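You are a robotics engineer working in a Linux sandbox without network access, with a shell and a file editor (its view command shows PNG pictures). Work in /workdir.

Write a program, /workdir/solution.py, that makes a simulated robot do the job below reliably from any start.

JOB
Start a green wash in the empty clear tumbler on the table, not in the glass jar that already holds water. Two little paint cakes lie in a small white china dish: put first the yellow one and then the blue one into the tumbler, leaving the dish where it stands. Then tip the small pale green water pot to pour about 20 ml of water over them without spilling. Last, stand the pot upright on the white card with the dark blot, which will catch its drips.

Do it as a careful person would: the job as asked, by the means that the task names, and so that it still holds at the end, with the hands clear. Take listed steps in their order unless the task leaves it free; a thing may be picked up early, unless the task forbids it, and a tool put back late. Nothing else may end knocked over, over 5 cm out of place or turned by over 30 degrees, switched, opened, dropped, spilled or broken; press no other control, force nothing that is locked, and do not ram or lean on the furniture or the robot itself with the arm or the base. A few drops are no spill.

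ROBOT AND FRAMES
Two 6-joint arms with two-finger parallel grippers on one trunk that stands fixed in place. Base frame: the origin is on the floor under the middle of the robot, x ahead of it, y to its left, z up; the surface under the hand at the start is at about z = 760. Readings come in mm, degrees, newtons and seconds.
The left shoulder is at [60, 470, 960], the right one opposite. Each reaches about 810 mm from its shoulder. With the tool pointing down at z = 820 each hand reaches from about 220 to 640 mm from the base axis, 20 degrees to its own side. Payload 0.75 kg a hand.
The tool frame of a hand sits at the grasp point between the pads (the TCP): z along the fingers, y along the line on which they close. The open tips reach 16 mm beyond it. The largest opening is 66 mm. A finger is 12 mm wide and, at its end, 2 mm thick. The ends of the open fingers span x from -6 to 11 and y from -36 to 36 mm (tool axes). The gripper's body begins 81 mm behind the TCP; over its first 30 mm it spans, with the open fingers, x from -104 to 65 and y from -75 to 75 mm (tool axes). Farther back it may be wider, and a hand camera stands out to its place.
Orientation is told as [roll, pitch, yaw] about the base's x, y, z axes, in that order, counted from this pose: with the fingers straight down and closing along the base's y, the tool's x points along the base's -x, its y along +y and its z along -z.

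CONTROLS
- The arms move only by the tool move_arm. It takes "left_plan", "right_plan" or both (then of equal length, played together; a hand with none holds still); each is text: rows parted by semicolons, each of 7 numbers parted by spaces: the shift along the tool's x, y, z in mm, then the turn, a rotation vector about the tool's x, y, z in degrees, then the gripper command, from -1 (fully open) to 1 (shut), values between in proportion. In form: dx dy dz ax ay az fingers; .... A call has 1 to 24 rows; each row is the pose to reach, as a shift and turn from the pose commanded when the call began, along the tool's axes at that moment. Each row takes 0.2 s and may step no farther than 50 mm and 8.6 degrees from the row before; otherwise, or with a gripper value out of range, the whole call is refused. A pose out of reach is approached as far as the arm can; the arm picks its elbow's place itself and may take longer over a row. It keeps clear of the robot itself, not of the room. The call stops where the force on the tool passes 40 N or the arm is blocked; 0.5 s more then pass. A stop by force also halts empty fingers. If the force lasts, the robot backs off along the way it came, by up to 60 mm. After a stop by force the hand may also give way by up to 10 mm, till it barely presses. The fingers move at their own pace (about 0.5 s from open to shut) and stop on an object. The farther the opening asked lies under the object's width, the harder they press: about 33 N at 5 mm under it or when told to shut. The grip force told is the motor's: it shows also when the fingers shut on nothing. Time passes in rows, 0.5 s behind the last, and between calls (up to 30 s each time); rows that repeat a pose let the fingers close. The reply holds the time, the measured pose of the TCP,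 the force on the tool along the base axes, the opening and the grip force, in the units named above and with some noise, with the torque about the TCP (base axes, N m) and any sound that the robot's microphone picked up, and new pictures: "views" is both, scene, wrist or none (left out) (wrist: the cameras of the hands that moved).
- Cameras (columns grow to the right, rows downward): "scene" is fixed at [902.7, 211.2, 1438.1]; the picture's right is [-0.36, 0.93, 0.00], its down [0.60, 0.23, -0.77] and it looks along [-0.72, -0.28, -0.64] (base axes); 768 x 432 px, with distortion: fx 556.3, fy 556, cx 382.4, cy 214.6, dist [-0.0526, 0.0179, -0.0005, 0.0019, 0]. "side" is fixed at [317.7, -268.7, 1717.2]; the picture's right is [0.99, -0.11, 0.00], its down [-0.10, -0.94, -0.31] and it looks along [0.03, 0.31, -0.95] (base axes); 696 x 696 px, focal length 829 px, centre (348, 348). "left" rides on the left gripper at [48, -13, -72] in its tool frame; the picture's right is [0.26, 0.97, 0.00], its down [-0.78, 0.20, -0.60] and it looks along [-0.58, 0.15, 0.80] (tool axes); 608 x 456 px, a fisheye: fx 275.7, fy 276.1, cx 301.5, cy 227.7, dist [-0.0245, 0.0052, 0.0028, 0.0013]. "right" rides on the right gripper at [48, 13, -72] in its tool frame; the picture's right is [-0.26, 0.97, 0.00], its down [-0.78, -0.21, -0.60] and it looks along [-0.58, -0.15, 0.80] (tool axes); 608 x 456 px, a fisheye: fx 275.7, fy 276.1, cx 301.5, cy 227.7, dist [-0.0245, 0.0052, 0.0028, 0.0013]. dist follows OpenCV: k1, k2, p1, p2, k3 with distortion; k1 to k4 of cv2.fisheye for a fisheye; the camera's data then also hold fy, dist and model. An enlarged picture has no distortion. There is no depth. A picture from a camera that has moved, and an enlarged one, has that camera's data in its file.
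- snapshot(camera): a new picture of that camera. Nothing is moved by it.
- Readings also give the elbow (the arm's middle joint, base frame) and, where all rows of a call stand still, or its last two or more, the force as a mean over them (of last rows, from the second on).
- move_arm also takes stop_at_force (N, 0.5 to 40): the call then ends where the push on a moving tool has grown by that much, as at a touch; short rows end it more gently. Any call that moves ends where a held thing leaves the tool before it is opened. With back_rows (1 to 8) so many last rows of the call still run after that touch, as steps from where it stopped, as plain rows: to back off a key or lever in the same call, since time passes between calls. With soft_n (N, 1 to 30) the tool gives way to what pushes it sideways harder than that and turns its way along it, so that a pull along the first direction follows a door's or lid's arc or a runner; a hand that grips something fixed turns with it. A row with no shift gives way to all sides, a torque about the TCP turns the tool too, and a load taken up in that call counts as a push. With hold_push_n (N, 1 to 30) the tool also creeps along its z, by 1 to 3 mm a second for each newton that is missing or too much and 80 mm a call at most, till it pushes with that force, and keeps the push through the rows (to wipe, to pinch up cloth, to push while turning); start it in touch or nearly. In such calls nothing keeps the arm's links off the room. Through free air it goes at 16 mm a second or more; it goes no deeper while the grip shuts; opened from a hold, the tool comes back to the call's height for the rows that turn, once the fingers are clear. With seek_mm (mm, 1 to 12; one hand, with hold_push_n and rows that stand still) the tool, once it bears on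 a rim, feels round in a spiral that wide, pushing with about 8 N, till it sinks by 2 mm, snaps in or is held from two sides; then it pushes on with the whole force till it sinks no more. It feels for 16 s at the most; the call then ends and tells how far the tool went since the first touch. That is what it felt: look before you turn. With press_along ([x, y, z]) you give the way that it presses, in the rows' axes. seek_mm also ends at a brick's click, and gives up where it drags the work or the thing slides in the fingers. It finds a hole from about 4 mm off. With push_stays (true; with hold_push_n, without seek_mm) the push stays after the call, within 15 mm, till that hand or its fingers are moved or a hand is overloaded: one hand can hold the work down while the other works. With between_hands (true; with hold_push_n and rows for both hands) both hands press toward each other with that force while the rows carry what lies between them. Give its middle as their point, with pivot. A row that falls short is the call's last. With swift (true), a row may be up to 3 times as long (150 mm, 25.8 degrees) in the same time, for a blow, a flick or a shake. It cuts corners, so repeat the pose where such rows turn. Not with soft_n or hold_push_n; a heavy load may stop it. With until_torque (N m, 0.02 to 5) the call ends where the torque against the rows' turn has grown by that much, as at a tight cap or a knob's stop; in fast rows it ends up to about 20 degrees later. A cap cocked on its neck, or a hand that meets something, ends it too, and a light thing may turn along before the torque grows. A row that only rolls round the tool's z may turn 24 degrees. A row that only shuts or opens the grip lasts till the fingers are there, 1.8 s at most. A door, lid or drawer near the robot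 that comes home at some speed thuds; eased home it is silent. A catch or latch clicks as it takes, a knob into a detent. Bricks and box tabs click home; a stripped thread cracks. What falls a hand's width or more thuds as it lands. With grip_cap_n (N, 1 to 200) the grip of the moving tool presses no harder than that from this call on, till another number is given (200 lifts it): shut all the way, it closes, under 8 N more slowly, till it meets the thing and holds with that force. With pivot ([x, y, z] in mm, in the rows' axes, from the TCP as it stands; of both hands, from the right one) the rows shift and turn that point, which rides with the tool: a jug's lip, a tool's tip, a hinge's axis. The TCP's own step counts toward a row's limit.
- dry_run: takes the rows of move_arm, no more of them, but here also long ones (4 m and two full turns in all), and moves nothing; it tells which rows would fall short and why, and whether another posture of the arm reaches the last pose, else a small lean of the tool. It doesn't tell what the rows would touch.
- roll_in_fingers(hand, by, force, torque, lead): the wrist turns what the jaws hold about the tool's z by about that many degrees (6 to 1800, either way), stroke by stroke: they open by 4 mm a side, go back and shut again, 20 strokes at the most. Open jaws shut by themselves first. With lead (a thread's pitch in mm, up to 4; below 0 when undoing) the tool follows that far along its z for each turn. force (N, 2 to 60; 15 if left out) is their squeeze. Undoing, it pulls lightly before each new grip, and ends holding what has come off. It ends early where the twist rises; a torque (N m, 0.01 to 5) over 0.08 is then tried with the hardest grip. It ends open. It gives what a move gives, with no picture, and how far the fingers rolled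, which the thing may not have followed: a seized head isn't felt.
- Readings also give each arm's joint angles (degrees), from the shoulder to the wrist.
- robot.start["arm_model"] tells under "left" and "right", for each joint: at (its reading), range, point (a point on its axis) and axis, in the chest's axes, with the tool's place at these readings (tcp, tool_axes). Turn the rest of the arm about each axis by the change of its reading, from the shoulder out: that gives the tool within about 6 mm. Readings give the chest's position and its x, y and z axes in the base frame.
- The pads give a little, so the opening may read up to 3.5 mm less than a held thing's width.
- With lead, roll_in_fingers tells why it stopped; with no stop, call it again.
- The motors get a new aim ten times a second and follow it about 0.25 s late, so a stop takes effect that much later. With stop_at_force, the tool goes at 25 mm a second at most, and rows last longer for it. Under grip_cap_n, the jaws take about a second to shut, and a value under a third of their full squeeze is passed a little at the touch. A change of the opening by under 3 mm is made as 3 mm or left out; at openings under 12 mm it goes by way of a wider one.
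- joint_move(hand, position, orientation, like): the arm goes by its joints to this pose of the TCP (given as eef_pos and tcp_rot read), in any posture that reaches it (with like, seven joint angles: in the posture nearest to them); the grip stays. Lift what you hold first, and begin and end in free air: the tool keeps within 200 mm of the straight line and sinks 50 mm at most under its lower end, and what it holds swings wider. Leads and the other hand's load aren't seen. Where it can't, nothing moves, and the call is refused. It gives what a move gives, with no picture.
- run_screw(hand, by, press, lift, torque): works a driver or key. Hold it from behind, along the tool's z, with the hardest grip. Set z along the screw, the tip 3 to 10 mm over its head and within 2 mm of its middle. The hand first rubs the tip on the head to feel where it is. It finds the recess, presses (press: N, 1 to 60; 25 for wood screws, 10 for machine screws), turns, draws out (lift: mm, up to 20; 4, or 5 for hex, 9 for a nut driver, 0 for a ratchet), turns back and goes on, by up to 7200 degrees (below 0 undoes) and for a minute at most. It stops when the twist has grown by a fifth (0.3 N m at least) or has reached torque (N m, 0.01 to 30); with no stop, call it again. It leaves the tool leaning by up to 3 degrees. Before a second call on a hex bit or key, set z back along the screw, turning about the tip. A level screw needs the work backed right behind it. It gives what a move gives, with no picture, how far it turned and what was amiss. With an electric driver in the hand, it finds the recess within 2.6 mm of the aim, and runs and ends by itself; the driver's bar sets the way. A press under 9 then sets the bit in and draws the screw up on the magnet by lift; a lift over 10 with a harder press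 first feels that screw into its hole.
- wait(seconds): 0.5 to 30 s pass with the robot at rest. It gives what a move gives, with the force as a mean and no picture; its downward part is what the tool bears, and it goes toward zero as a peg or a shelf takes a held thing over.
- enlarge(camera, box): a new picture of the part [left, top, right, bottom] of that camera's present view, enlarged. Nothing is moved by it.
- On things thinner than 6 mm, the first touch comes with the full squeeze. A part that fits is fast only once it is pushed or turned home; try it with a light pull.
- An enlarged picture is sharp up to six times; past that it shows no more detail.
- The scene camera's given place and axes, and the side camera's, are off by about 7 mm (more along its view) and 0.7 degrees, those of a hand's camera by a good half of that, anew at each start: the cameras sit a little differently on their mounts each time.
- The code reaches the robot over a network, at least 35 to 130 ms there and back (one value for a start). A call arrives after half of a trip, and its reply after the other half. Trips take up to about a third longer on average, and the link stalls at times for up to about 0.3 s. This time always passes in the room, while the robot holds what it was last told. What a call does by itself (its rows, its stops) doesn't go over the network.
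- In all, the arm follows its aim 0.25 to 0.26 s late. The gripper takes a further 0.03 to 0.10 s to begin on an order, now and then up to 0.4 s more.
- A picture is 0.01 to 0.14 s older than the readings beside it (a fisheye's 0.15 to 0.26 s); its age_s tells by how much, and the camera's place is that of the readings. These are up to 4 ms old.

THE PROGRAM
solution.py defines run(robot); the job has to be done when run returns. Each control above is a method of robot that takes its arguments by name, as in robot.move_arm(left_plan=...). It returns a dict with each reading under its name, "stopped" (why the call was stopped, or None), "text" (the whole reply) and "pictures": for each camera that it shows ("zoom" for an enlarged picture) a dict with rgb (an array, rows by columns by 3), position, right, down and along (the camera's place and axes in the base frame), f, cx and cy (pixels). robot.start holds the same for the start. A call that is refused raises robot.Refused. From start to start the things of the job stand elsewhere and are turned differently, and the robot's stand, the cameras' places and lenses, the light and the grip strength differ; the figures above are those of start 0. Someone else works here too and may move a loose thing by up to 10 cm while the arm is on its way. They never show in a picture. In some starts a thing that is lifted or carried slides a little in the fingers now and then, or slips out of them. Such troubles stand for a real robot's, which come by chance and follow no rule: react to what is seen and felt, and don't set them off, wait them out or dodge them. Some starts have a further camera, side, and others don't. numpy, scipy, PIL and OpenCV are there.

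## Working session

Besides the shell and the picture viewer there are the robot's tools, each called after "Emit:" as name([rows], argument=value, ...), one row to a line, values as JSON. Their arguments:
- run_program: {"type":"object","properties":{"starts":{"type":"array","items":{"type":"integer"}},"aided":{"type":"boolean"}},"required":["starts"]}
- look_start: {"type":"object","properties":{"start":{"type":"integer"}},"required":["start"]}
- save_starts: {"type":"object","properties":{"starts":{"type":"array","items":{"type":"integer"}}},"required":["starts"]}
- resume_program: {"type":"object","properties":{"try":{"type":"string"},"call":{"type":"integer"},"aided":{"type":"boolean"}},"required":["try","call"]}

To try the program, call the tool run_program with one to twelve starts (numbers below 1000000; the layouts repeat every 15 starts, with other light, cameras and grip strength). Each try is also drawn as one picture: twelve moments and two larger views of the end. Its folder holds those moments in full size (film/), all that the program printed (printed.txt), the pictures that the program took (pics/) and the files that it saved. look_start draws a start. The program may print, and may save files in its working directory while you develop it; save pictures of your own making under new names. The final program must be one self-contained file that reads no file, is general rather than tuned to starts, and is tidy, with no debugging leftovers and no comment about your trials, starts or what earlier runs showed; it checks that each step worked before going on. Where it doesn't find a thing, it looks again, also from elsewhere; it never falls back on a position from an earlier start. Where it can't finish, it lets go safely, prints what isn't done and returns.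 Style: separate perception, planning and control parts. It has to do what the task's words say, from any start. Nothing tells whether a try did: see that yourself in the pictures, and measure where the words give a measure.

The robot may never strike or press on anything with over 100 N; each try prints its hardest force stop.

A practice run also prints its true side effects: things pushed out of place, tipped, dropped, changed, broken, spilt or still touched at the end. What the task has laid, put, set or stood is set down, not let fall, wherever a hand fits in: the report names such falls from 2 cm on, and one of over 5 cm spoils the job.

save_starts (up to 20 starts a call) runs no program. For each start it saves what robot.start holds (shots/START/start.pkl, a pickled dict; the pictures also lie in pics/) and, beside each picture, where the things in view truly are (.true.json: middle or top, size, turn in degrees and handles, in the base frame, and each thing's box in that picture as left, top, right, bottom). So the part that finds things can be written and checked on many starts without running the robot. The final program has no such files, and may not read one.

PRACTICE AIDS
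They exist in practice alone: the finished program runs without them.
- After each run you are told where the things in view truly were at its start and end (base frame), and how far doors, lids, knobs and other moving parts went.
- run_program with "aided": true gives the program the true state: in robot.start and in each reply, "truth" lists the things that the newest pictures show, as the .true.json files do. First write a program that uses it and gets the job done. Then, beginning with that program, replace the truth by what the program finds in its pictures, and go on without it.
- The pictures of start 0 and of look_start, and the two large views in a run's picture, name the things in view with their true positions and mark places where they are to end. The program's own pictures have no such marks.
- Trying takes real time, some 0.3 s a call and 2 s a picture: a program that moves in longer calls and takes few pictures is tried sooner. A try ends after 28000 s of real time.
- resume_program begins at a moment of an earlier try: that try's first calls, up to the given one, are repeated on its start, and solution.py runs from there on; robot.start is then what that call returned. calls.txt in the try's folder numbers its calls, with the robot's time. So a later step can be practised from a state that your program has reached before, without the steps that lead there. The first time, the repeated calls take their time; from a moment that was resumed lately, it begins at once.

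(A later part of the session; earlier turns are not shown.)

```bash
cd /workdir; cat src/a_geom.py src/b_view.py src/c_edge.py
```

```text
"""Start a green wash: two paint cakes into the tumbler, 20 ml of water over them, pot onto the card.

Parts: geometry, perception (table map, things, water level), planning (arm model,
grasps, release, pour), control (soft-jointed arms) and the job itself.
Units are millimetres and degrees; poses are 4 x 4 matrices in the base frame.
"""
import copy

import cv2
import numpy as np
from scipy.optimize import least_squares
from scipy.spatial.transform import Rotation

# ======================================================================================
# Geometry
# ======================================================================================

TABLE_Z = 760.0
UP = np.array([0.0, 0.0, 1.0])
TOOL_DOWN = np.diag([-1.0, 1.0, -1.0])


class Trouble(Exception):
    """A step of the job cannot be done."""


def unit(v):
    v = np.asarray(v, float)
    return v / (np.linalg.norm(v, axis=-1, keepdims=True) + 1e-12)


def turn(vector):
    """Rotation matrix of a rotation vector in degrees."""
    return cv2.Rodrigues(np.radians(np.asarray(vector, float)))[0]


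def turn_of(matrix):
    """Rotation vector in degrees of a rotation matrix."""
    return np.degrees(Rotation.from_matrix(matrix).as_rotvec())


def pose(position, matrix=np.eye(3)):
    out = np.eye(4)
    out[:3, :3], out[:3, 3] = matrix, position
    return out


def inverse(t):
    return pose(-t[:3, :3].T @ t[:3, 3], t[:3, :3].T)


def apply(t, points):
    return np.asarray(points) @ t[:3, :3].T + t[:3, 3]


def nudged(t, change):
    """The pose shifted by change[:3] and turned in place by change[3:], along base axes."""
    return pose(t[:3, 3] + change[:3], turn(change[3:]) @ t[:3, :3])


def shifted(t, shift):
    return pose(t[:3, 3] + shift, t[:3, :3])


def blend(a, b, part):
    return pose(a[:3, 3] + part * (b[:3, 3] - a[:3, 3]),
                a[:3, :3] @ turn(part * turn_of(a[:3, :3].T @ b[:3, :3])))


def pose_gap(a, b):
    """Distance and angle between two poses."""
    return np.linalg.norm(a[:3, 3] - b[:3, 3]), np.linalg.norm(turn_of(a[:3, :3].T @ b[:3, :3]))


def nearest_rotation(matrix):
    u, _, vt = np.linalg.svd(np.asarray(matrix, float))
    return u @ vt


def heading(azimuth):
    a = np.radians(azimuth)
    return np.array([np.cos(a), np.sin(a), 0.0])


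def azimuth_of(v):
    return np.degrees(np.arctan2(v[1], v[0]))


def angle_between(a, b):
    return np.degrees(np.arccos(np.clip(unit(a) @ unit(b), -1, 1)))


def slanted(azimuth, slant, spin=0.0):
    """Tool axes: fingers down, leaning out toward the azimuth, spun about themselves."""
    return turn(UP * azimuth) @ turn([0, -slant, 0]) @ TOOL_DOWN @ turn(UP * spin)


def circle(radius, z=0.0, count=72):
    a = np.arange(count) * 2 * np.pi / count
    return np.c_[radius * np.cos(a), radius * np.sin(a), np.full(count, z)]


def on_table(xy, height=0.0):
    return np.array([xy[0], xy[1], TABLE_Z + height])


# ======================================================================================
# Perception: cameras and the map of the table
# ======================================================================================

WOOD = np.array([175.0, 130.0, 90.0])


def blur(image, sigma):
    return cv2.GaussianBlur(np.asarray(image, np.float32), (0, 0), sigma)


def sample(image, pixels):
    """Bilinear values of an image at pixels given as an array [rows, columns, 2]."""
    return cv2.remap(image, np.asarray(pixels, np.float32), None, cv2.INTER_LINEAR,
                     borderMode=cv2.BORDER_REPLICATE)


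class View:
    """A picture with its lens and the pose of its camera, as told and as corrected."""

    def __init__(self, picture):
        self.rgb = np.asarray(picture["rgb"])
        axes = nearest_rotation(np.array([picture["right"], picture["down"], picture["along"]]).T)
        self.told = pose(picture["position"], axes)
        self.pose = self.told.copy()
        self.focal = np.array([picture["f"], picture.get("fy", picture["f"])], float)
        self.model = picture.get("model")
        self.centre = np.array([picture["cx"], picture["cy"]], float) - 0.5
        self.dist = np.asarray(picture.get("dist", np.zeros(5)), float)
        self.size = np.array(self.rgb.shape[1::-1])
        self.gain = np.ones(3)
        self.hidden = None

    @property
    def eye(self):
        return self.pose[:3, 3]

    def _spread(self, angle):
        k, a2 = self.dist, angle * angle
        return 1 + a2 * (k[0] + a2 * (k[1] + a2 * (k[2] + a2 * k[3])))

    def project_local(self, points):
        """Pixels of points given in the camera's own axes."""
        x, y, z = np.moveaxis(points, -1, 0)
        if self.model == "fisheye":
            r = np.hypot(x, y) + 1e-9
            angle = np.minimum(np.arctan2(r, z), 1.8)
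            scale = angle * self._spread(angle) / r
            a, b = x * scale, y * scale
        else:
            z = np.maximum(z, 1e-3)
            a, b = x / z, y / z
            if self.model == "radial":
                k, r2 = self.dist, np.minimum(a * a + b * b, 2.0)
                g = 1 + r2 * (k[0] + r2 * (k[1] + r2 * k[4]))
                a, b = (a * g + 2 * k[2] * a * b + k[3] * (r2 + 2 * a * a),
                        b * g + k[2] * (r2 + 2 * b * b) + 2 * k[3] * a * b)
        return np.stack([a, b], -1) * self.focal + self.centre

    def project(self, points):
        return self.project_local((np.asarray(points) - self.eye) @ self.pose[:3, :3])

    def rays(self, pixels):
        """Unit directions in the base frame of a list of pixels."""
        flat = (np.asarray(pixels, float).reshape(-1, 2) - self.centre) / self.focal
        if self.model == "fisheye":
            r = np.linalg.norm(flat, axis=1) + 1e-12
            angle = r
            for _ in range(8):
                angle = r / self._spread(angle)
            local = np.c_[flat * (np.sin(angle) / r)[:, None], np.cos(angle)]
        else:
            if self.model == "radial":
                flat = cv2.undistortPoints(flat[:, None], np.eye(3), self.dist)[:, 0]
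            local = unit(np.c_[flat, np.ones(len(flat))])
        return local @ self.pose[:3, :3].T

    def on_plane(self, pixels, z):
        rays = self.rays(pixels)
        return self.eye + rays * ((z - self.eye[2]) / np.minimum(rays[:, 2], -1e-3))[:, None]

    def shows(self, pixels, margin=2):
        """Which pixels lie inside the picture and aren't covered by the camera's own hand."""
        ok = np.all((pixels >= margin) & (pixels <= self.size - 1 - margin), axis=-1)
        if self.model == "fisheye":
            ok &= np.linalg.norm(pixels - self.centre, axis=-1) < 0.48 * self.size[0]
        if self.hidden is not None:
            at = np.clip(np.round(pixels), 0, self.size - 1).astype(int)
            ok &= ~self.hidden[at[..., 1], at[..., 0]]
        return ok

    def mm_per_pixel(self, point):
        return np.linalg.norm(np.asarray(point) - self.eye, axis=-1) / self.focal[0]

    def colours(self, sigma=0.7):
        """The picture with its colour cast and brightness evened out."""
        return blur(self.rgb, sigma) * self.gain.astype(np.float32)

    def balance(self):
        """Takes the wood of the table as the reference for colour."""
        pixels = self.project(TOP.grid(TABLE_Z)[100:500:8, 200:-200:8])
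        seen = sample(self.rgb, pixels)[self.shows(pixels)].astype(float)
        wood = seen[(seen[:, 0] > 45) & (seen[:, 0] > 1.25 * seen[:, 2]) & (seen[:, 0] > 1.08 * seen[:, 1])]
        if len(wood) > 50:
            self.gain = WOOD / np.median(wood, axis=0)


class Sheet:
    """A level grid of points over the table, on which pictures are laid out flat."""

    def __init__(self, low, high, step=1.0):
        self.low, self.step = np.array(low, float), step
        self.shape = tuple(np.round((np.array(high) - self.low) / step).astype(int))
        self.xy = self.low + step * np.stack(np.indices(self.shape), -1)

    def grid(self, z):
        return np.concatenate([self.xy, np.full(self.shape + (1,), z)], -1)

    def lay(self, view, image, z):
        """The image seen on the plane at height z, and where it is seen at all."""
        pixels = view.project(self.grid(z))
        return sample(image, pixels), view.shows(pixels)


TOP = Sheet([150, -560], [850, 700])
PATCH = 24


def grain(view):
    """The wood grain that a view shows, laid flat, and a weight for each point of it."""
    r, g, b = np.moveaxis(view.colours(2), -1, 0)
    wood = ((r > 50) & (r > 1.25 * b) & (r > 1.05 * g)).astype(np.uint8)
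    wood = cv2.morphologyEx(wood, cv2.MORPH_CLOSE, np.ones((5, 5)))
    flat, seen = TOP.lay(view, np.dstack([view.rgb.mean(2), wood]).astype(np.float32), TABLE_Z)
    away = np.linalg.norm(TOP.grid(TABLE_Z) - view.eye, axis=-1)
    coarse = away ** 2 / (view.focal[0] * max(view.eye[2] - TABLE_Z, 1.0))
    seen &= (flat[..., 1] > 0.5) & (coarse < (3.5 if view.model == "fisheye" else 9.0))
    valid = cv2.erode(seen.astype(np.uint8), np.ones((5, 5))).astype(np.float32)
    grey = np.log(flat[..., 0] + 10) * valid
    near, wide = blur(valid, 1.2) + 1e-4, blur(valid, 5) + 1e-4
    detail = (blur(grey, 1.2) / near - blur(grey, 5) / wide) * valid
    detail /= np.sqrt(blur(detail ** 2, 5) / wide + 1e-4)
    return detail, (valid / np.maximum(coarse, 0.8) ** 2).astype(np.float32)


def match_grain(first, second, search, step):
    """Pairs of table points (in the first, in the second) that show the same grain."""
    cover = [cv2.blur((g[1] > 0).astype(np.float32), (2 * PATCH, 2 * PATCH))[::step, ::step]
             for g in (first, second)]
    reach = PATCH + search
    a, b = np.pad(first[0], PATCH), np.pad(second[0], reach)
    pairs = []
    for i, j in np.argwhere((cover[0] > 0.8) & (cover[1] > 0.7)) * step:
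        score = cv2.matchTemplate(b[i:i + 2 * reach + 1, j:j + 2 * reach + 1],
                                  a[i:i + 2 * PATCH + 1, j:j + 2 * PATCH + 1], cv2.TM_CCOEFF_NORMED)
        _, best, _, (v, u) = cv2.minMaxLoc(score)
        if best > 0.35 and 0 < min(u, v) and max(u, v) < 2 * search:
            pairs.append([i, j, i - search + u + peak_offset(score[u - 1:u + 2, v]),
                          j - search + v + peak_offset(score[u, v - 1:v + 2])])
    pairs = np.array(pairs).reshape(-1, 4)
    return pairs[:, :2] + TOP.low, pairs[:, 2:] + TOP.low


def peak_offset(three):
    """Where the top of a parabola through three values lies, from the middle one."""
    before, middle, after = three
    return (after - before) / (2 * (2 * middle - before - after) + 1e-9)


def rays_to(camera, xy):
    return unit((np.c_[xy, np.full(len(xy), TABLE_Z)] - camera[:3, 3]) @ camera[:3, :3])


def table_hits(cameras, rays):
    """Where rays (in camera axes) meet the table; one camera for all rays, or one for each."""
    rays = np.einsum("...ij,...j->...i", cameras[..., :3, :3], rays)
    return cameras[..., :2, 3] + rays[:, :2] * ((TABLE_Z - cameras[..., 2, 3]) / rays[:, 2])[:, None]


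class TableMap:
    """The grain of the table top. A camera that sees some of it can be located on it."""

    def __init__(self, views=()):
        self.total = np.zeros(TOP.shape, np.float32)
        self.weight = np.zeros(TOP.shape, np.float32)
        for view in views:
            self.add(view)

    def add(self, view):
        detail, weight = grain(view)
        self.total += detail * weight
        self.weight += weight

    def locate(self, view, search=30, tolerance=1.0):
        """Corrects the view's pose. Returns whether the grain settled it."""
        known = (self.total / (self.weight + 1e-6), self.weight)
        guess, change = view.pose, np.zeros(6)
        slack = np.array([15, 15, 15, 5, 5, 5.0])
        for reach, step in ((search, 20), (7, 24), (4, 16)):
            here, there = match_grain(grain(view), known, reach, step)
            if len(here) >= 10 and reach == search:
                agree = cv2.findHomography(here, there, cv2.RANSAC, 2.5)[1][:, 0] > 0
                here, there = here[agree], there[agree]
            if len(here) < 10:
                view.pose = guess
                return False
            rays = rays_to(view.pose, here)
            fit = least_squares(
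                lambda x: np.r_[(table_hits(nudged(guess, x), rays) - there).ravel(), x / slack],
                change, loss="cauchy", f_scale=tolerance / 2)
            change = fit.x
            view.pose = nudged(guess, change)
        good = np.linalg.norm(fit.fun[:-6].reshape(-1, 2), axis=1) < tolerance
        spread = np.sqrt(np.diag(np.linalg.inv(fit.jac.T @ fit.jac)))
        view.info = (len(good), int(good.sum()), spread[:3].max().round(2), spread[3:].max().round(2))
        if good.sum() >= 25 and good.mean() > 0.5 and spread[3:].max() < 1.0:
            return True
        view.pose = guess
        return False


def adjust_views(views, by_hand):
    """Moves the cameras till all views agree on the grain. One hand's views share most of their error."""
    owner = [next((n for n, own in enumerate(by_hand) if view in own), None) for view in views]
    shared = 9 * len(by_hand)
    slack = np.r_[np.tile([5, 5, 5, 5, 5, 5, 3, 3, 3], len(by_hand)),
                  np.ravel([[8] * 3 + [0.7] * 3 if n is None else [1.2] * 3 + [0.5] * 3 for n in owner])]
    told_height = np.mean([view.told[2, 3] for view in views]) - TABLE_Z

    def cameras(x):
        out = []
        for view, n, own in zip(views, owner, x[shared:].reshape(-1, 6)):
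            common = np.zeros(9) if n is None else x[9 * n:9 * n + 9]
            out.append(nudged(shifted(view.told @ pose(common[3:6], turn(common[6:])), common[:3]), own))
        return np.array(out)

    x = np.zeros(len(slack))
    for search, softness in ((10, 3.0), (4, 0.5)):
        grains, links = [grain(view) for view in views], []
        for i, j in zip(*np.triu_indices(len(views), 1)):
            here, there = match_grain(grains[i], grains[j], search, 40)
            links.append(np.c_[np.tile([i, j], (len(here), 1)),
                               rays_to(views[i].pose, here), rays_to(views[j].pose, there)])
        links = np.vstack(links)
        first, second = links[:, :2].astype(int).T

        def misfit(x):
            at = cameras(x)
            gaps = (table_hits(at[first], links[:, 2:5]) - table_hits(at[second], links[:, 5:])).ravel()
            gaps *= told_height / (at[:, 2, 3].mean() - TABLE_Z)
            return np.r_[2 * softness * np.sign(gaps) * np.sqrt(np.log1p((gaps / softness) ** 2)), x / slack]

        x = least_squares(misfit, x, x_scale=slack, max_nfev=20).x
        for view, camera in zip(views, cameras(x)):
            view.pose = camera


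def map_table(fixed, by_hand):
    """Returns the map made of the fixed cameras' and the hands' views, and the views that fit it."""
    views = fixed + [view for own in by_hand for view in own]
    for seed in views:
        placed, draft = [seed], TableMap([seed])
        for view in views * 2:
            if view not in placed and draft.locate(view, search=70, tolerance=3.0):
                draft.add(view)
                placed.append(view)
        if len(placed) >= 3:
            adjust_views(placed, by_hand)
            return TableMap(placed), placed
    raise Trouble("the cameras' views of the table could not be matched")


# ======================================================================================
# Perception: edges, and the hand's own fingers
# ======================================================================================

TIP_Z = 16.0
FULL_GAP = 66.0
TIP_MIDDLE = np.array([3.5, 0.0, TIP_Z])


def normals_of(curve):
    """Unit normals of a closed curve of pixels, pointing outward."""
    along = unit(np.roll(curve, -1, 0) - np.roll(curve, 1, 0))
    normals = np.c_[along[:, 1], -along[:, 0]]
    return normals * np.sign(np.sum(normals * (curve - curve.mean(0))))


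def profiles(image, points, normals, reach):
    """The image along each normal, every half pixel, and the offsets of these samples."""
    offsets = np.arange(-np.ceil(reach) - 1, np.ceil(reach) + 1.1, 0.5)
    return sample(image, points[:, None] + offsets[:, None] * normals[:, None]), offsets


def strongest(response, offsets):
    """Offset and height of the top of each row."""
    rows, top = np.arange(len(response)), 1 + response[:, 1:-1].argmax(1)
    fine = np.clip(peak_offset([response[rows, top + k] for k in (-1, 0, 1)]), -1, 1)
    return offsets[top] + 0.5 * fine, response[rows, top]


def find_steps(image, points, normals, reach):
    """Where along each normal the image rises most steeply: the pixels and the rise per pixel."""
    values, offsets = profiles(image, points, normals, reach)
    offset, rise = strongest(values[:, 2:] - values[:, :-2], offsets[1:-1])
    return points + offset[:, None] * normals, rise


def finger_corners(gap, back):
    """Corners of the cross sections of the finger on the +y side, at distances back from its end.

    Shape [distances, 4, 3] in the tool frame: -x inside, +x inside, +x outside, -x outside.
    """
    d = np.asarray(back, float)
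    low, high = -1.2 - 0.39 * np.minimum(d, 66), 8.2 + 0.205 * d + np.clip(d - 50, 0, 9)
    inside, outside = gap / 2 + 0.105 * d, gap / 2 + np.minimum(1.8 + 0.46 * d, 25.0)
    return np.stack([np.c_[x, y, TIP_Z - d] for x, y in
                     ((low, inside), (high, inside), (high, outside), (low, outside))], 1)


def fingertip_outline(gap):
    """Points along the fingertips' outline as the hand camera sees it, and the way that it runs."""
    corners = finger_corners(gap, np.linspace(0, 24, 9))
    end = corners[0, 0] + np.linspace(0.2, 0.8, 5)[:, None] * (corners[0, 1] - corners[0, 0])
    edges = corners[:0:-1, 0], end, corners[1:, 2]
    points = np.vstack(edges)
    along = np.vstack([np.gradient(edge, axis=0) for edge in edges])
    mirror = np.array([1, -1, 1])
    return np.vstack([points, points * mirror]), np.vstack([along, -along * mirror])


def calibrate_mount(views, mount):
    """The hand camera's true pose in the tool frame, from its views of the open fingers."""
    grey = blur(np.mean([view.rgb.mean(2) for view in views], axis=0), 0.6)
    points, along = fingertip_outline(FULL_GAP)

    def outline(shift):
        return views[0].project_local((points - shift - mount[:3, 3]) @ mount[:3, :3])

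    along = unit(outline(-0.01 * along) - outline(0))
    normals = np.c_[along[:, 1], -along[:, 0]]
    trials = (np.indices((19, 19, 19)).reshape(3, -1).T - 9) * 1.5
    pixels, level = outline(trials[:, None]), np.log(grey + 15)
    contrast = np.minimum(sample(level, pixels + 2 * normals) - sample(level, pixels - 2 * normals), 1.0)
    shift = trials[contrast.sum(1).argmax()]
    for reach in (5, 2):
        found, _ = find_steps(grey, outline(shift), normals, reach)
        fit = least_squares(lambda x: np.sum((outline(x) - found) * normals, 1), shift, loss="cauchy", f_scale=0.4)
        shift = fit.x
    views[0].info = np.abs(fit.fun).mean()
    if np.median(np.abs(fit.fun)) > 0.8:
        raise Trouble("the fingers were not made out in the hand camera")
    return shifted(mount, shift)


def hand_shadow(view, tool, gap):
    """Mask of the pixels that the fingers and the gripper's body cover in a hand camera's view."""
    mask = np.zeros(view.rgb.shape[:2], np.uint8)
    sections = finger_corners(gap, np.arange(0, 81, 5))
    pieces = [np.vstack(pair) * side for pair in zip(sections, sections[1:]) for side in ([1, 1, 1], [1, -1, 1])]
    pieces += [np.array([[x, y + dy, z] for x, z in ((-15, -62), (-90, -62), (-15, -78)) for dy in (0, 10)])
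               for y in range(-80, 80, 10)]
    for piece in pieces:
        local = apply(inverse(view.pose) @ tool, piece)
        if local[:, 2].min() > 1:
            pixels = np.clip(view.project_local(local), -5000, 5000)
            cv2.fillConvexPoly(mask, cv2.convexHull(np.round(pixels).astype(np.int32)), 1)
    width = 2 * int(0.008 * view.focal[0]) + 1
    return cv2.dilate(mask, np.ones((width, width))) > 0
```

```bash
cd /workdir; cat src/d_things.py src/e_cake.py src/f_pot.py
```

```text
# ======================================================================================
# Perception: where the things stand
# ======================================================================================

DISH_RADIUS, DISH_HEIGHT = 36.7, 24.6
TUMBLER_RADIUS, TUMBLER_HEIGHT = 38.7, 91.0
POT_RADIUS, POT_HEIGHT, LIP_RADIUS = 24.0, 55.0, 19.0
CARD_SIZE = np.array([127.0, 89.0])


def ramp(values, zero, one):
    return np.clip((values - zero) / (one - zero), 0, 1)


def tints(view, sigma=0.7):
    """For each pixel: green against red, blue against green (both as logarithms) and brightness."""
    r, g, b = np.moveaxis(view.colours(sigma) + 4, -1, 0)
    return np.log(g / r), np.log(b / g), np.maximum(g, b)


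def whiteness(view):
    green, blue, light = tints(view)
    return (ramp(green, -0.22, -0.14) * ramp(green, 0.07, 0.02) * ramp(blue, -0.28, -0.19)
            * ramp(blue, 0.25, 0.15) * ramp(light, 90, 120))


def celadon(view):
    green, blue, light = tints(view)
    return (ramp(green, -0.01, 0.05) * ramp(green, 0.32, 0.22) * ramp(blue, -0.35, -0.25)
            * ramp(blue, 0.03, -0.03) * ramp(light, 90, 130))


def paint(view, colour):
    """How much each pixel looks like the yellow or the blue cake."""
    green, blue, light = tints(view)
    if colour == "yellow":
        return ramp(blue, -0.6, -1.0) * ramp(green, -0.32, -0.22) * ramp(light, 70, 120)
    return ramp(blue, 0.15, 0.4) * ramp(green, 0.05, 0.2) * ramp(light, 45, 85)


def annulus(inner, outer):
    size = int(outer) + 2
    away = np.hypot(*(np.indices((2 * size + 1,) * 2) - size))
    weights = ramp(away, inner - 0.5, inner + 0.5) * ramp(away, outer + 0.5, outer - 0.5)
    return (weights / weights.sum()).astype(np.float32)


def mean_over(flat, seen, kernel):
    """Mean of a laid-out image under the kernel, and the share of the kernel that is seen."""
    share = cv2.filter2D(seen.astype(np.float32), -1, kernel, borderType=cv2.BORDER_CONSTANT)
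    total = cv2.filter2D((flat * seen).astype(np.float32), -1, kernel, borderType=cv2.BORDER_CONSTANT)
    return total / np.maximum(share, 0.05), share


def dish_score(view, sheet):
    """A white disc at the rim's height with no white round it."""
    white, seen = sheet.lay(view, whiteness(view), TABLE_Z + DISH_HEIGHT)
    rim, share = mean_over(white, seen, annulus(27, 35))
    score = rim - mean_over(white, seen, annulus(40, 50))[0]
    for colour in ("yellow", "blue"):
        flat, _ = sheet.lay(view, paint(view, colour), TABLE_Z + 15)
        score += 0.25 * ramp(mean_over(flat, seen, annulus(0, 28))[0], 0, 0.04)
    return score, share


def tumbler_score(view, sheet):
    """A thin dark ring at the rim's height."""
    grey, seen = sheet.lay(view, np.log(view.rgb.mean(2, dtype=np.float32) + 10), TABLE_Z + TUMBLER_HEIGHT)
    line = ramp(cv2.morphologyEx(blur(grey, 0.8), cv2.MORPH_BLACKHAT, np.ones((7, 7))), 0.1, 0.4)
    ring, share = mean_over(line, seen, annulus(TUMBLER_RADIUS - 1.5, TUMBLER_RADIUS + 1.5))
    beside = [mean_over(line, seen, annulus(TUMBLER_RADIUS + d - 2, TUMBLER_RADIUS + d + 2))[0] for d in (-7, 7)]
    return ring - np.maximum(*beside), share


def pot_score(view, sheet):
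    """Pale green wherever the pot's body would be, and little of it farther out."""
    green, score = celadon(view), 0
    for height, radius in ((8, 18), (25, 22), (52, 18)):
        flat, seen = sheet.lay(view, green, TABLE_Z + height)
        body, share = mean_over(flat, seen, annulus(radius - 5, radius))
        score += (body - mean_over(flat, seen, annulus(radius + 8, radius + 30))[0]) / 3
    return score, share


def card_score(view, sheet):
    """A dark spot amid white."""
    white, seen = sheet.lay(view, whiteness(view), TABLE_Z + 1)
    light, _ = sheet.lay(view, tints(view)[2], TABLE_Z + 1)
    paper, share = mean_over(white, seen, annulus(30, 42))
    blot = mean_over(ramp(light, 130, 90) * (1 - white), seen, annulus(0, 22))[0]
    return ramp(paper, 0.5, 1.0) * ramp(blot, 0.0, 0.3), share


def search(views, score, sheet):
    """The place on the sheet that the views together score best, and that score."""
    total, count = 0.0, 0.3
    for view in views:
        value, share = score(view, sheet)
        weight = ramp(share, 0.5, 0.9)
        total, count = total + value * weight, count + weight
    mean = total / count
    best = np.unravel_index(mean.argmax(), mean.shape)
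    return sheet.xy[best], mean[best]


def white_edge(view, pixels, normals, reach):
    """Where white china gives way to wood."""
    colours = view.colours()
    found, rise = find_steps(colours[..., 0] - 1.9 * colours[..., 2], pixels, normals, reach)
    return found, rise > 8


def dark_line(view, pixels, normals, reach):
    """The middle of a dark line about 2 mm wide."""
    half = max(1.0, 1.2 / view.mm_per_pixel(view.on_plane(pixels[:1], TABLE_Z + TUMBLER_HEIGHT)[0]))
    grey = blur(np.log(view.rgb.mean(2) + 10), 0.7 * half)
    aside = int(round(4 * half))
    values, offsets = profiles(grey, pixels, normals, reach + aside / 2)
    depth = np.minimum(values[:, :-2 * aside], values[:, 2 * aside:]) - values[:, aside:-aside]
    offset, depth = strongest(depth, offsets[aside:-aside])
    return pixels + offset[:, None] * normals, depth > 0.08


def fit_rim(view, edge, xy, radius, height):
    """Centre of a level circle near xy, and the share of its length that the view bears out."""
    xy = np.array(xy, float)
    for reach in (8, 3, 1.5):
        pixels = view.project(circle(radius, count=120) + on_table(xy, height))
        pixel = view.mm_per_pixel(on_table(xy, height))
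        found, clear = edge(view, pixels, normals_of(pixels), max(2, reach / pixel))
        points = view.on_plane(found, TABLE_Z + height)[clear & view.shows(pixels), :2]
        if len(points) < 20:
            return xy, 0.0
        fit = least_squares(lambda c: np.linalg.norm(points - c, axis=1) - radius, xy,
                            loss="cauchy", f_scale=reach / 6)
        xy = fit.x
    view.info = points
    return xy, np.sum(np.abs(fit.fun) < max(0.8, pixel)) / len(pixels)
# ======================================================================================
# Perception: the paint cakes
# ======================================================================================

CAKE_HALF = np.array([12.0, 8.0, 4.0])
CAKE_CORNERS = (np.indices((2, 2, 2)).reshape(3, -1).T * 2 - 1) * CAKE_HALF
LABEL_FRAME = np.array([[sx * x, sy * y, CAKE_HALF[2]] for sx in (-1, 1) for sy in (-1, 1)
                        for x, y in ((10.5, 5.3), (10.1, 6.1), (9.3, 6.5))])
OTHER_COLOUR = {"yellow": "blue", "blue": "yellow"}


def cake_mask(view, colour):
    """Pixels of a cake's own colour, without the glow that it casts on white china."""
    r, g, b = np.moveaxis(view.colours(1.0), -1, 0)
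    strength, least = (g - b, 0.55) if colour == "yellow" else (b - r, 0.3)
    likely = paint(view, colour) > 0.5
    if likely.sum() < 20:
        return likely
    hue = (g > 0.7 * r) & (b < 0.6 * g) if colour == "yellow" else b > 1.2 * g
    mask = (hue & (strength > least * np.percentile(strength[likely], 80))).astype(np.uint8)
    return cv2.morphologyEx(mask, cv2.MORPH_CLOSE, np.ones((9, 9))) > 0


def thinned(pixels, most=120):
    return np.asarray(pixels[::len(pixels) // most + 1], float)


def cake_marks(view, colour, near, radius):
    """Of the largest patch of a cake's colour near a point: its outline, which of that is a
    free edge, and the pixels of the dark frame printed on it. None if there is no such patch."""
    pixel = view.mm_per_pixel(near)
    outlines = cv2.findContours(cake_mask(view, colour).astype(np.uint8), cv2.RETR_EXTERNAL, cv2.CHAIN_APPROX_NONE)[0]
    outlines = [o for o in outlines if np.linalg.norm(o[:, 0].mean(0) - view.project(near)) * pixel < radius]
    outline = max(outlines, key=cv2.contourArea, default=None)
    if outline is None or cv2.contourArea(outline) * pixel ** 2 < 60:
        return None
    patch = cv2.fillPoly(np.zeros(view.hidden.shape, np.uint8), [outline], 1)
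    inside = cv2.distanceTransform(patch, cv2.DIST_L2, 3) * pixel > 0.8
    light = view.colours(1.0)[..., 1 if colour == "yellow" else 2]
    width = 2 * int(0.8 / pixel) + 1
    dark = inside & (light < 0.75 * cv2.morphologyEx(light, cv2.MORPH_CLOSE, np.ones((width, width))))
    covers = cake_mask(view, OTHER_COLOUR[colour]) | view.hidden
    outline = thinned(outline[:, 0])
    away = sample(cv2.distanceTransform((~covers).astype(np.uint8), cv2.DIST_L2, 3), outline[None])[0]
    return outline, (away * pixel > 1.5) & view.shows(outline), thinned(np.argwhere(dark)[:, ::-1], 200)


def beyond_hull(corners, pixels):
    """How far pixels lie outside the convex hull of some corners (below 0 inside)."""
    hull = corners[cv2.convexHull(corners.astype(np.float32), returnPoints=False)[:, 0]]
    along = unit(np.roll(hull, -1, 0) - hull)
    normals = np.c_[along[:, 1], -along[:, 0]]
    return np.max(pixels @ normals.T - np.sum(hull * normals, 1), axis=1)


def fit_cake(views, colour, near, radius=45.0):
    """The pose of a cake near a point, from two or more close views, or None.

    Its sides may be too dark to show their colour, so the outline may run anywhere between
    that of the upper face and that of the whole cake.
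    """
    seen = [(view, *marks) for view in views if (marks := cake_marks(view, colour, near, radius))]
    if len(seen) < 2:
        return None

    def misfit(change, start):
        cake = nudged(start, change)
        corners = apply(cake, CAKE_CORNERS - 0.15 * np.sign(CAKE_CORNERS))
        axis = np.abs(start[2, :3]).argmax()
        upper = CAKE_CORNERS[:, axis] * start[2, axis] > 0
        gaps = []
        for view, outline, free, frame in seen:
            pixels, pixel = view.project(corners), view.mm_per_pixel(near)
            whole, face = beyond_hull(pixels, outline), beyond_hull(pixels[upper], outline)
            gaps.append(pixel * (np.maximum(whole, 0) + free * (np.minimum(face, 0) + 0.1 * np.minimum(whole, 0))))
            gaps.append(pixel * beyond_hull(view.project(apply(cake, LABEL_FRAME)), frame))
        return np.concatenate(gaps + [change / 30])

    flat = seen[0][0].on_plane(seen[0][1], near[2])[:, :2]
    middle, sides, angle = cv2.minAreaRect(flat.astype(np.float32))
    yaw = turn(UP * (angle + 90 * (sides[0] < sides[1])))
    lies = [[0, 0, 0], [0, 0, 90], *(sign * np.array(lie) for sign in (1, -1)
                                     for lie in ([35, 0, 0], [90, 0, 0], [0, 35, 0], [0, 80, 0]))]
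    starts = [pose([*middle, near[2]], yaw @ turn(lie)) for lie in lies]
    fits = [(least_squares(misfit, np.zeros(6), args=(start,), loss="cauchy", f_scale=0.5, max_nfev=25), start)
            for start in starts]
    fit, start = min(fits, key=lambda pair: pair[0].cost)
    views[0].info = np.percentile(np.abs(fit.fun[:-6]), 70)
    return nudged(start, fit.x) if np.percentile(np.abs(fit.fun[:-6]), 70) < 0.8 else None

# ======================================================================================
# Perception: the pot and its water
# ======================================================================================

POT_OUTSIDE = np.array([[16.0, 0.0], [23.8, 8.6], [24.0, 29.6], [18.0, 45.1], [21.0, 54.2]])
POT_INSIDE = np.array([[15.0, 2.5], [21.5, 9.6], [21.5, 29.0], [15.5, 44.9], [19.25, 54.9]])
POT_NECK, POT_MOUTH = POT_INSIDE[-2:]


def radius_at(profile, z):
    return np.interp(z, profile[:, 1], profile[:, 0])


def seen_through(eye, points, ring, margin=0.0):
    """Which points of an upright round thing are seen within one of its rings (radius, height)."""
    crossing = eye + (points - eye) * ((ring[1] - eye[2]) / (points[:, 2] - eye[2] + 1e-9))[:, None]
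    return np.hypot(crossing[:, 0], crossing[:, 1]) < ring[0] - margin


def pot_edges(view, pot):
    """Points of the pot (in its frame) that a view shows as edges, with normals toward the pot's paler side."""
    eye = apply(inverse(pot), view.eye)
    heights = np.arange(POT_OUTSIDE[0, 1], POT_OUTSIDE[-1, 1])
    body = np.c_[radius_at(POT_OUTSIDE, heights), heights]
    points, normals = [], []
    for ring in POT_OUTSIDE[[1, 2, 4]]:
        around = circle(*ring, count=90)
        beyond = circle(ring[0] + 0.4, ring[1], count=90)
        free = ~np.any([seen_through(eye, beyond, other) for other in body], axis=0)
        points.append(around[free])
        normals.append(-normals_of(view.project(apply(pot, around)))[free])
    for ring, other in ((POT_MOUTH, POT_NECK), (POT_NECK, POT_MOUTH)):
        around = circle(*ring, count=90)
        free = seen_through(eye, around, other, 0.5) & (around[:, :2] @ unit(eye[:2]) > -0.3 * ring[0])
        points.append(around[free])
        normals.append(normals_of(view.project(apply(pot, around)))[free])
    return np.vstack(points), np.vstack(normals)


def fit_pot(view, guess, standing=False):
    """The pot's pose near a guess, and the share of its visible edges that the view bears out."""
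    colours = view.colours(1.0)
    pale = 2 * colours[..., 1] - 1.5 * colours[..., 0]
    pixel = view.mm_per_pixel(apply(guess, UP * 45))
    free = np.array([1, 1, 0, 0, 0, 0] if standing else [1, 1, 1, 1, 1, 0])
    middle = pose(UP * 40)

    def placed(x):
        return guess @ middle @ pose((x * free)[:3], turn((x * free)[3:])) @ inverse(middle)

    x = np.zeros(6)
    for reach in (6, 4, 2, 1, 1):
        points, normals = pot_edges(view, placed(x))
        pixels = view.project(apply(placed(x), points))
        found, rise = find_steps(pale, pixels, normals, max(2, reach / pixel))
        shown = view.shows(pixels)
        use = shown & (rise > 4)
        if use.sum() < 30:
            return guess, 0.0
        fit = least_squares(
            lambda x: np.r_[pixel * np.sum((view.project(apply(placed(x), points)) - found) * normals, 1)[use], x / 50],
            x, loss="cauchy", f_scale=reach / 6)
        x = fit.x
    return placed(x), np.sum(np.abs(fit.fun[:-6]) < max(0.35, pixel)) / shown.sum()


def water_level(view, pot):
    """Height of the water in a nearly upright pot, from its edge on the far wall, or None."""
    colours = view.colours(1.2) + 4
    bluish = np.log(colours[..., 2] / colours[..., 1])
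    eye, up = apply(inverse(pot), view.eye), pot[2, :3]
    levels, steps = np.arange(4, 43, 0.25), []
    for level in levels:
        edge = circle(radius_at(POT_INSIDE, level), level, count=120)
        edge[:, 2] -= edge[:, :2] @ up[:2] / up[2]
        pixels = view.project(apply(pot, edge))
        shown = seen_through(eye, edge, POT_MOUTH, 1) & seen_through(eye, edge, POT_NECK, 0.8) & view.shows(pixels)
        aside = normals_of(pixels) * max(1.0, 0.25 / view.mm_per_pixel(pot[:3, 3]))
        step = sample(bluish, np.array([pixels - aside, pixels + aside]))[:, shown]
        steps.append(np.mean(np.clip(step[0] - step[1], -0.2, 0.2)) if shown.sum() > 10 else 0.0)
    best = 1 + int(np.argmax(steps[1:-1]))
    view.info = (round(steps[best], 3), round(np.max(np.array(steps)[np.abs(levels - levels[best]) > 2]), 3))
    return levels[best] + 0.25 * peak_offset(steps[best - 1:best + 2]) if steps[best] > 0.03 else None


def water_below(level, tilt=0.0):
    """Millilitres in the pot under a level surface that cuts its axis at the given height."""
    z = np.arange(POT_INSIDE[0, 1], POT_MOUTH[1], 0.1) + 0.05
    radius = radius_at(POT_INSIDE, z)
    dry = np.arccos(np.clip((level - z) / (radius * np.tan(np.radians(tilt)) + 1e-9), -1, 1))
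    return np.sum(radius ** 2 * (np.pi - dry + np.sin(dry) * np.cos(dry))) * 0.1 / 1000
```

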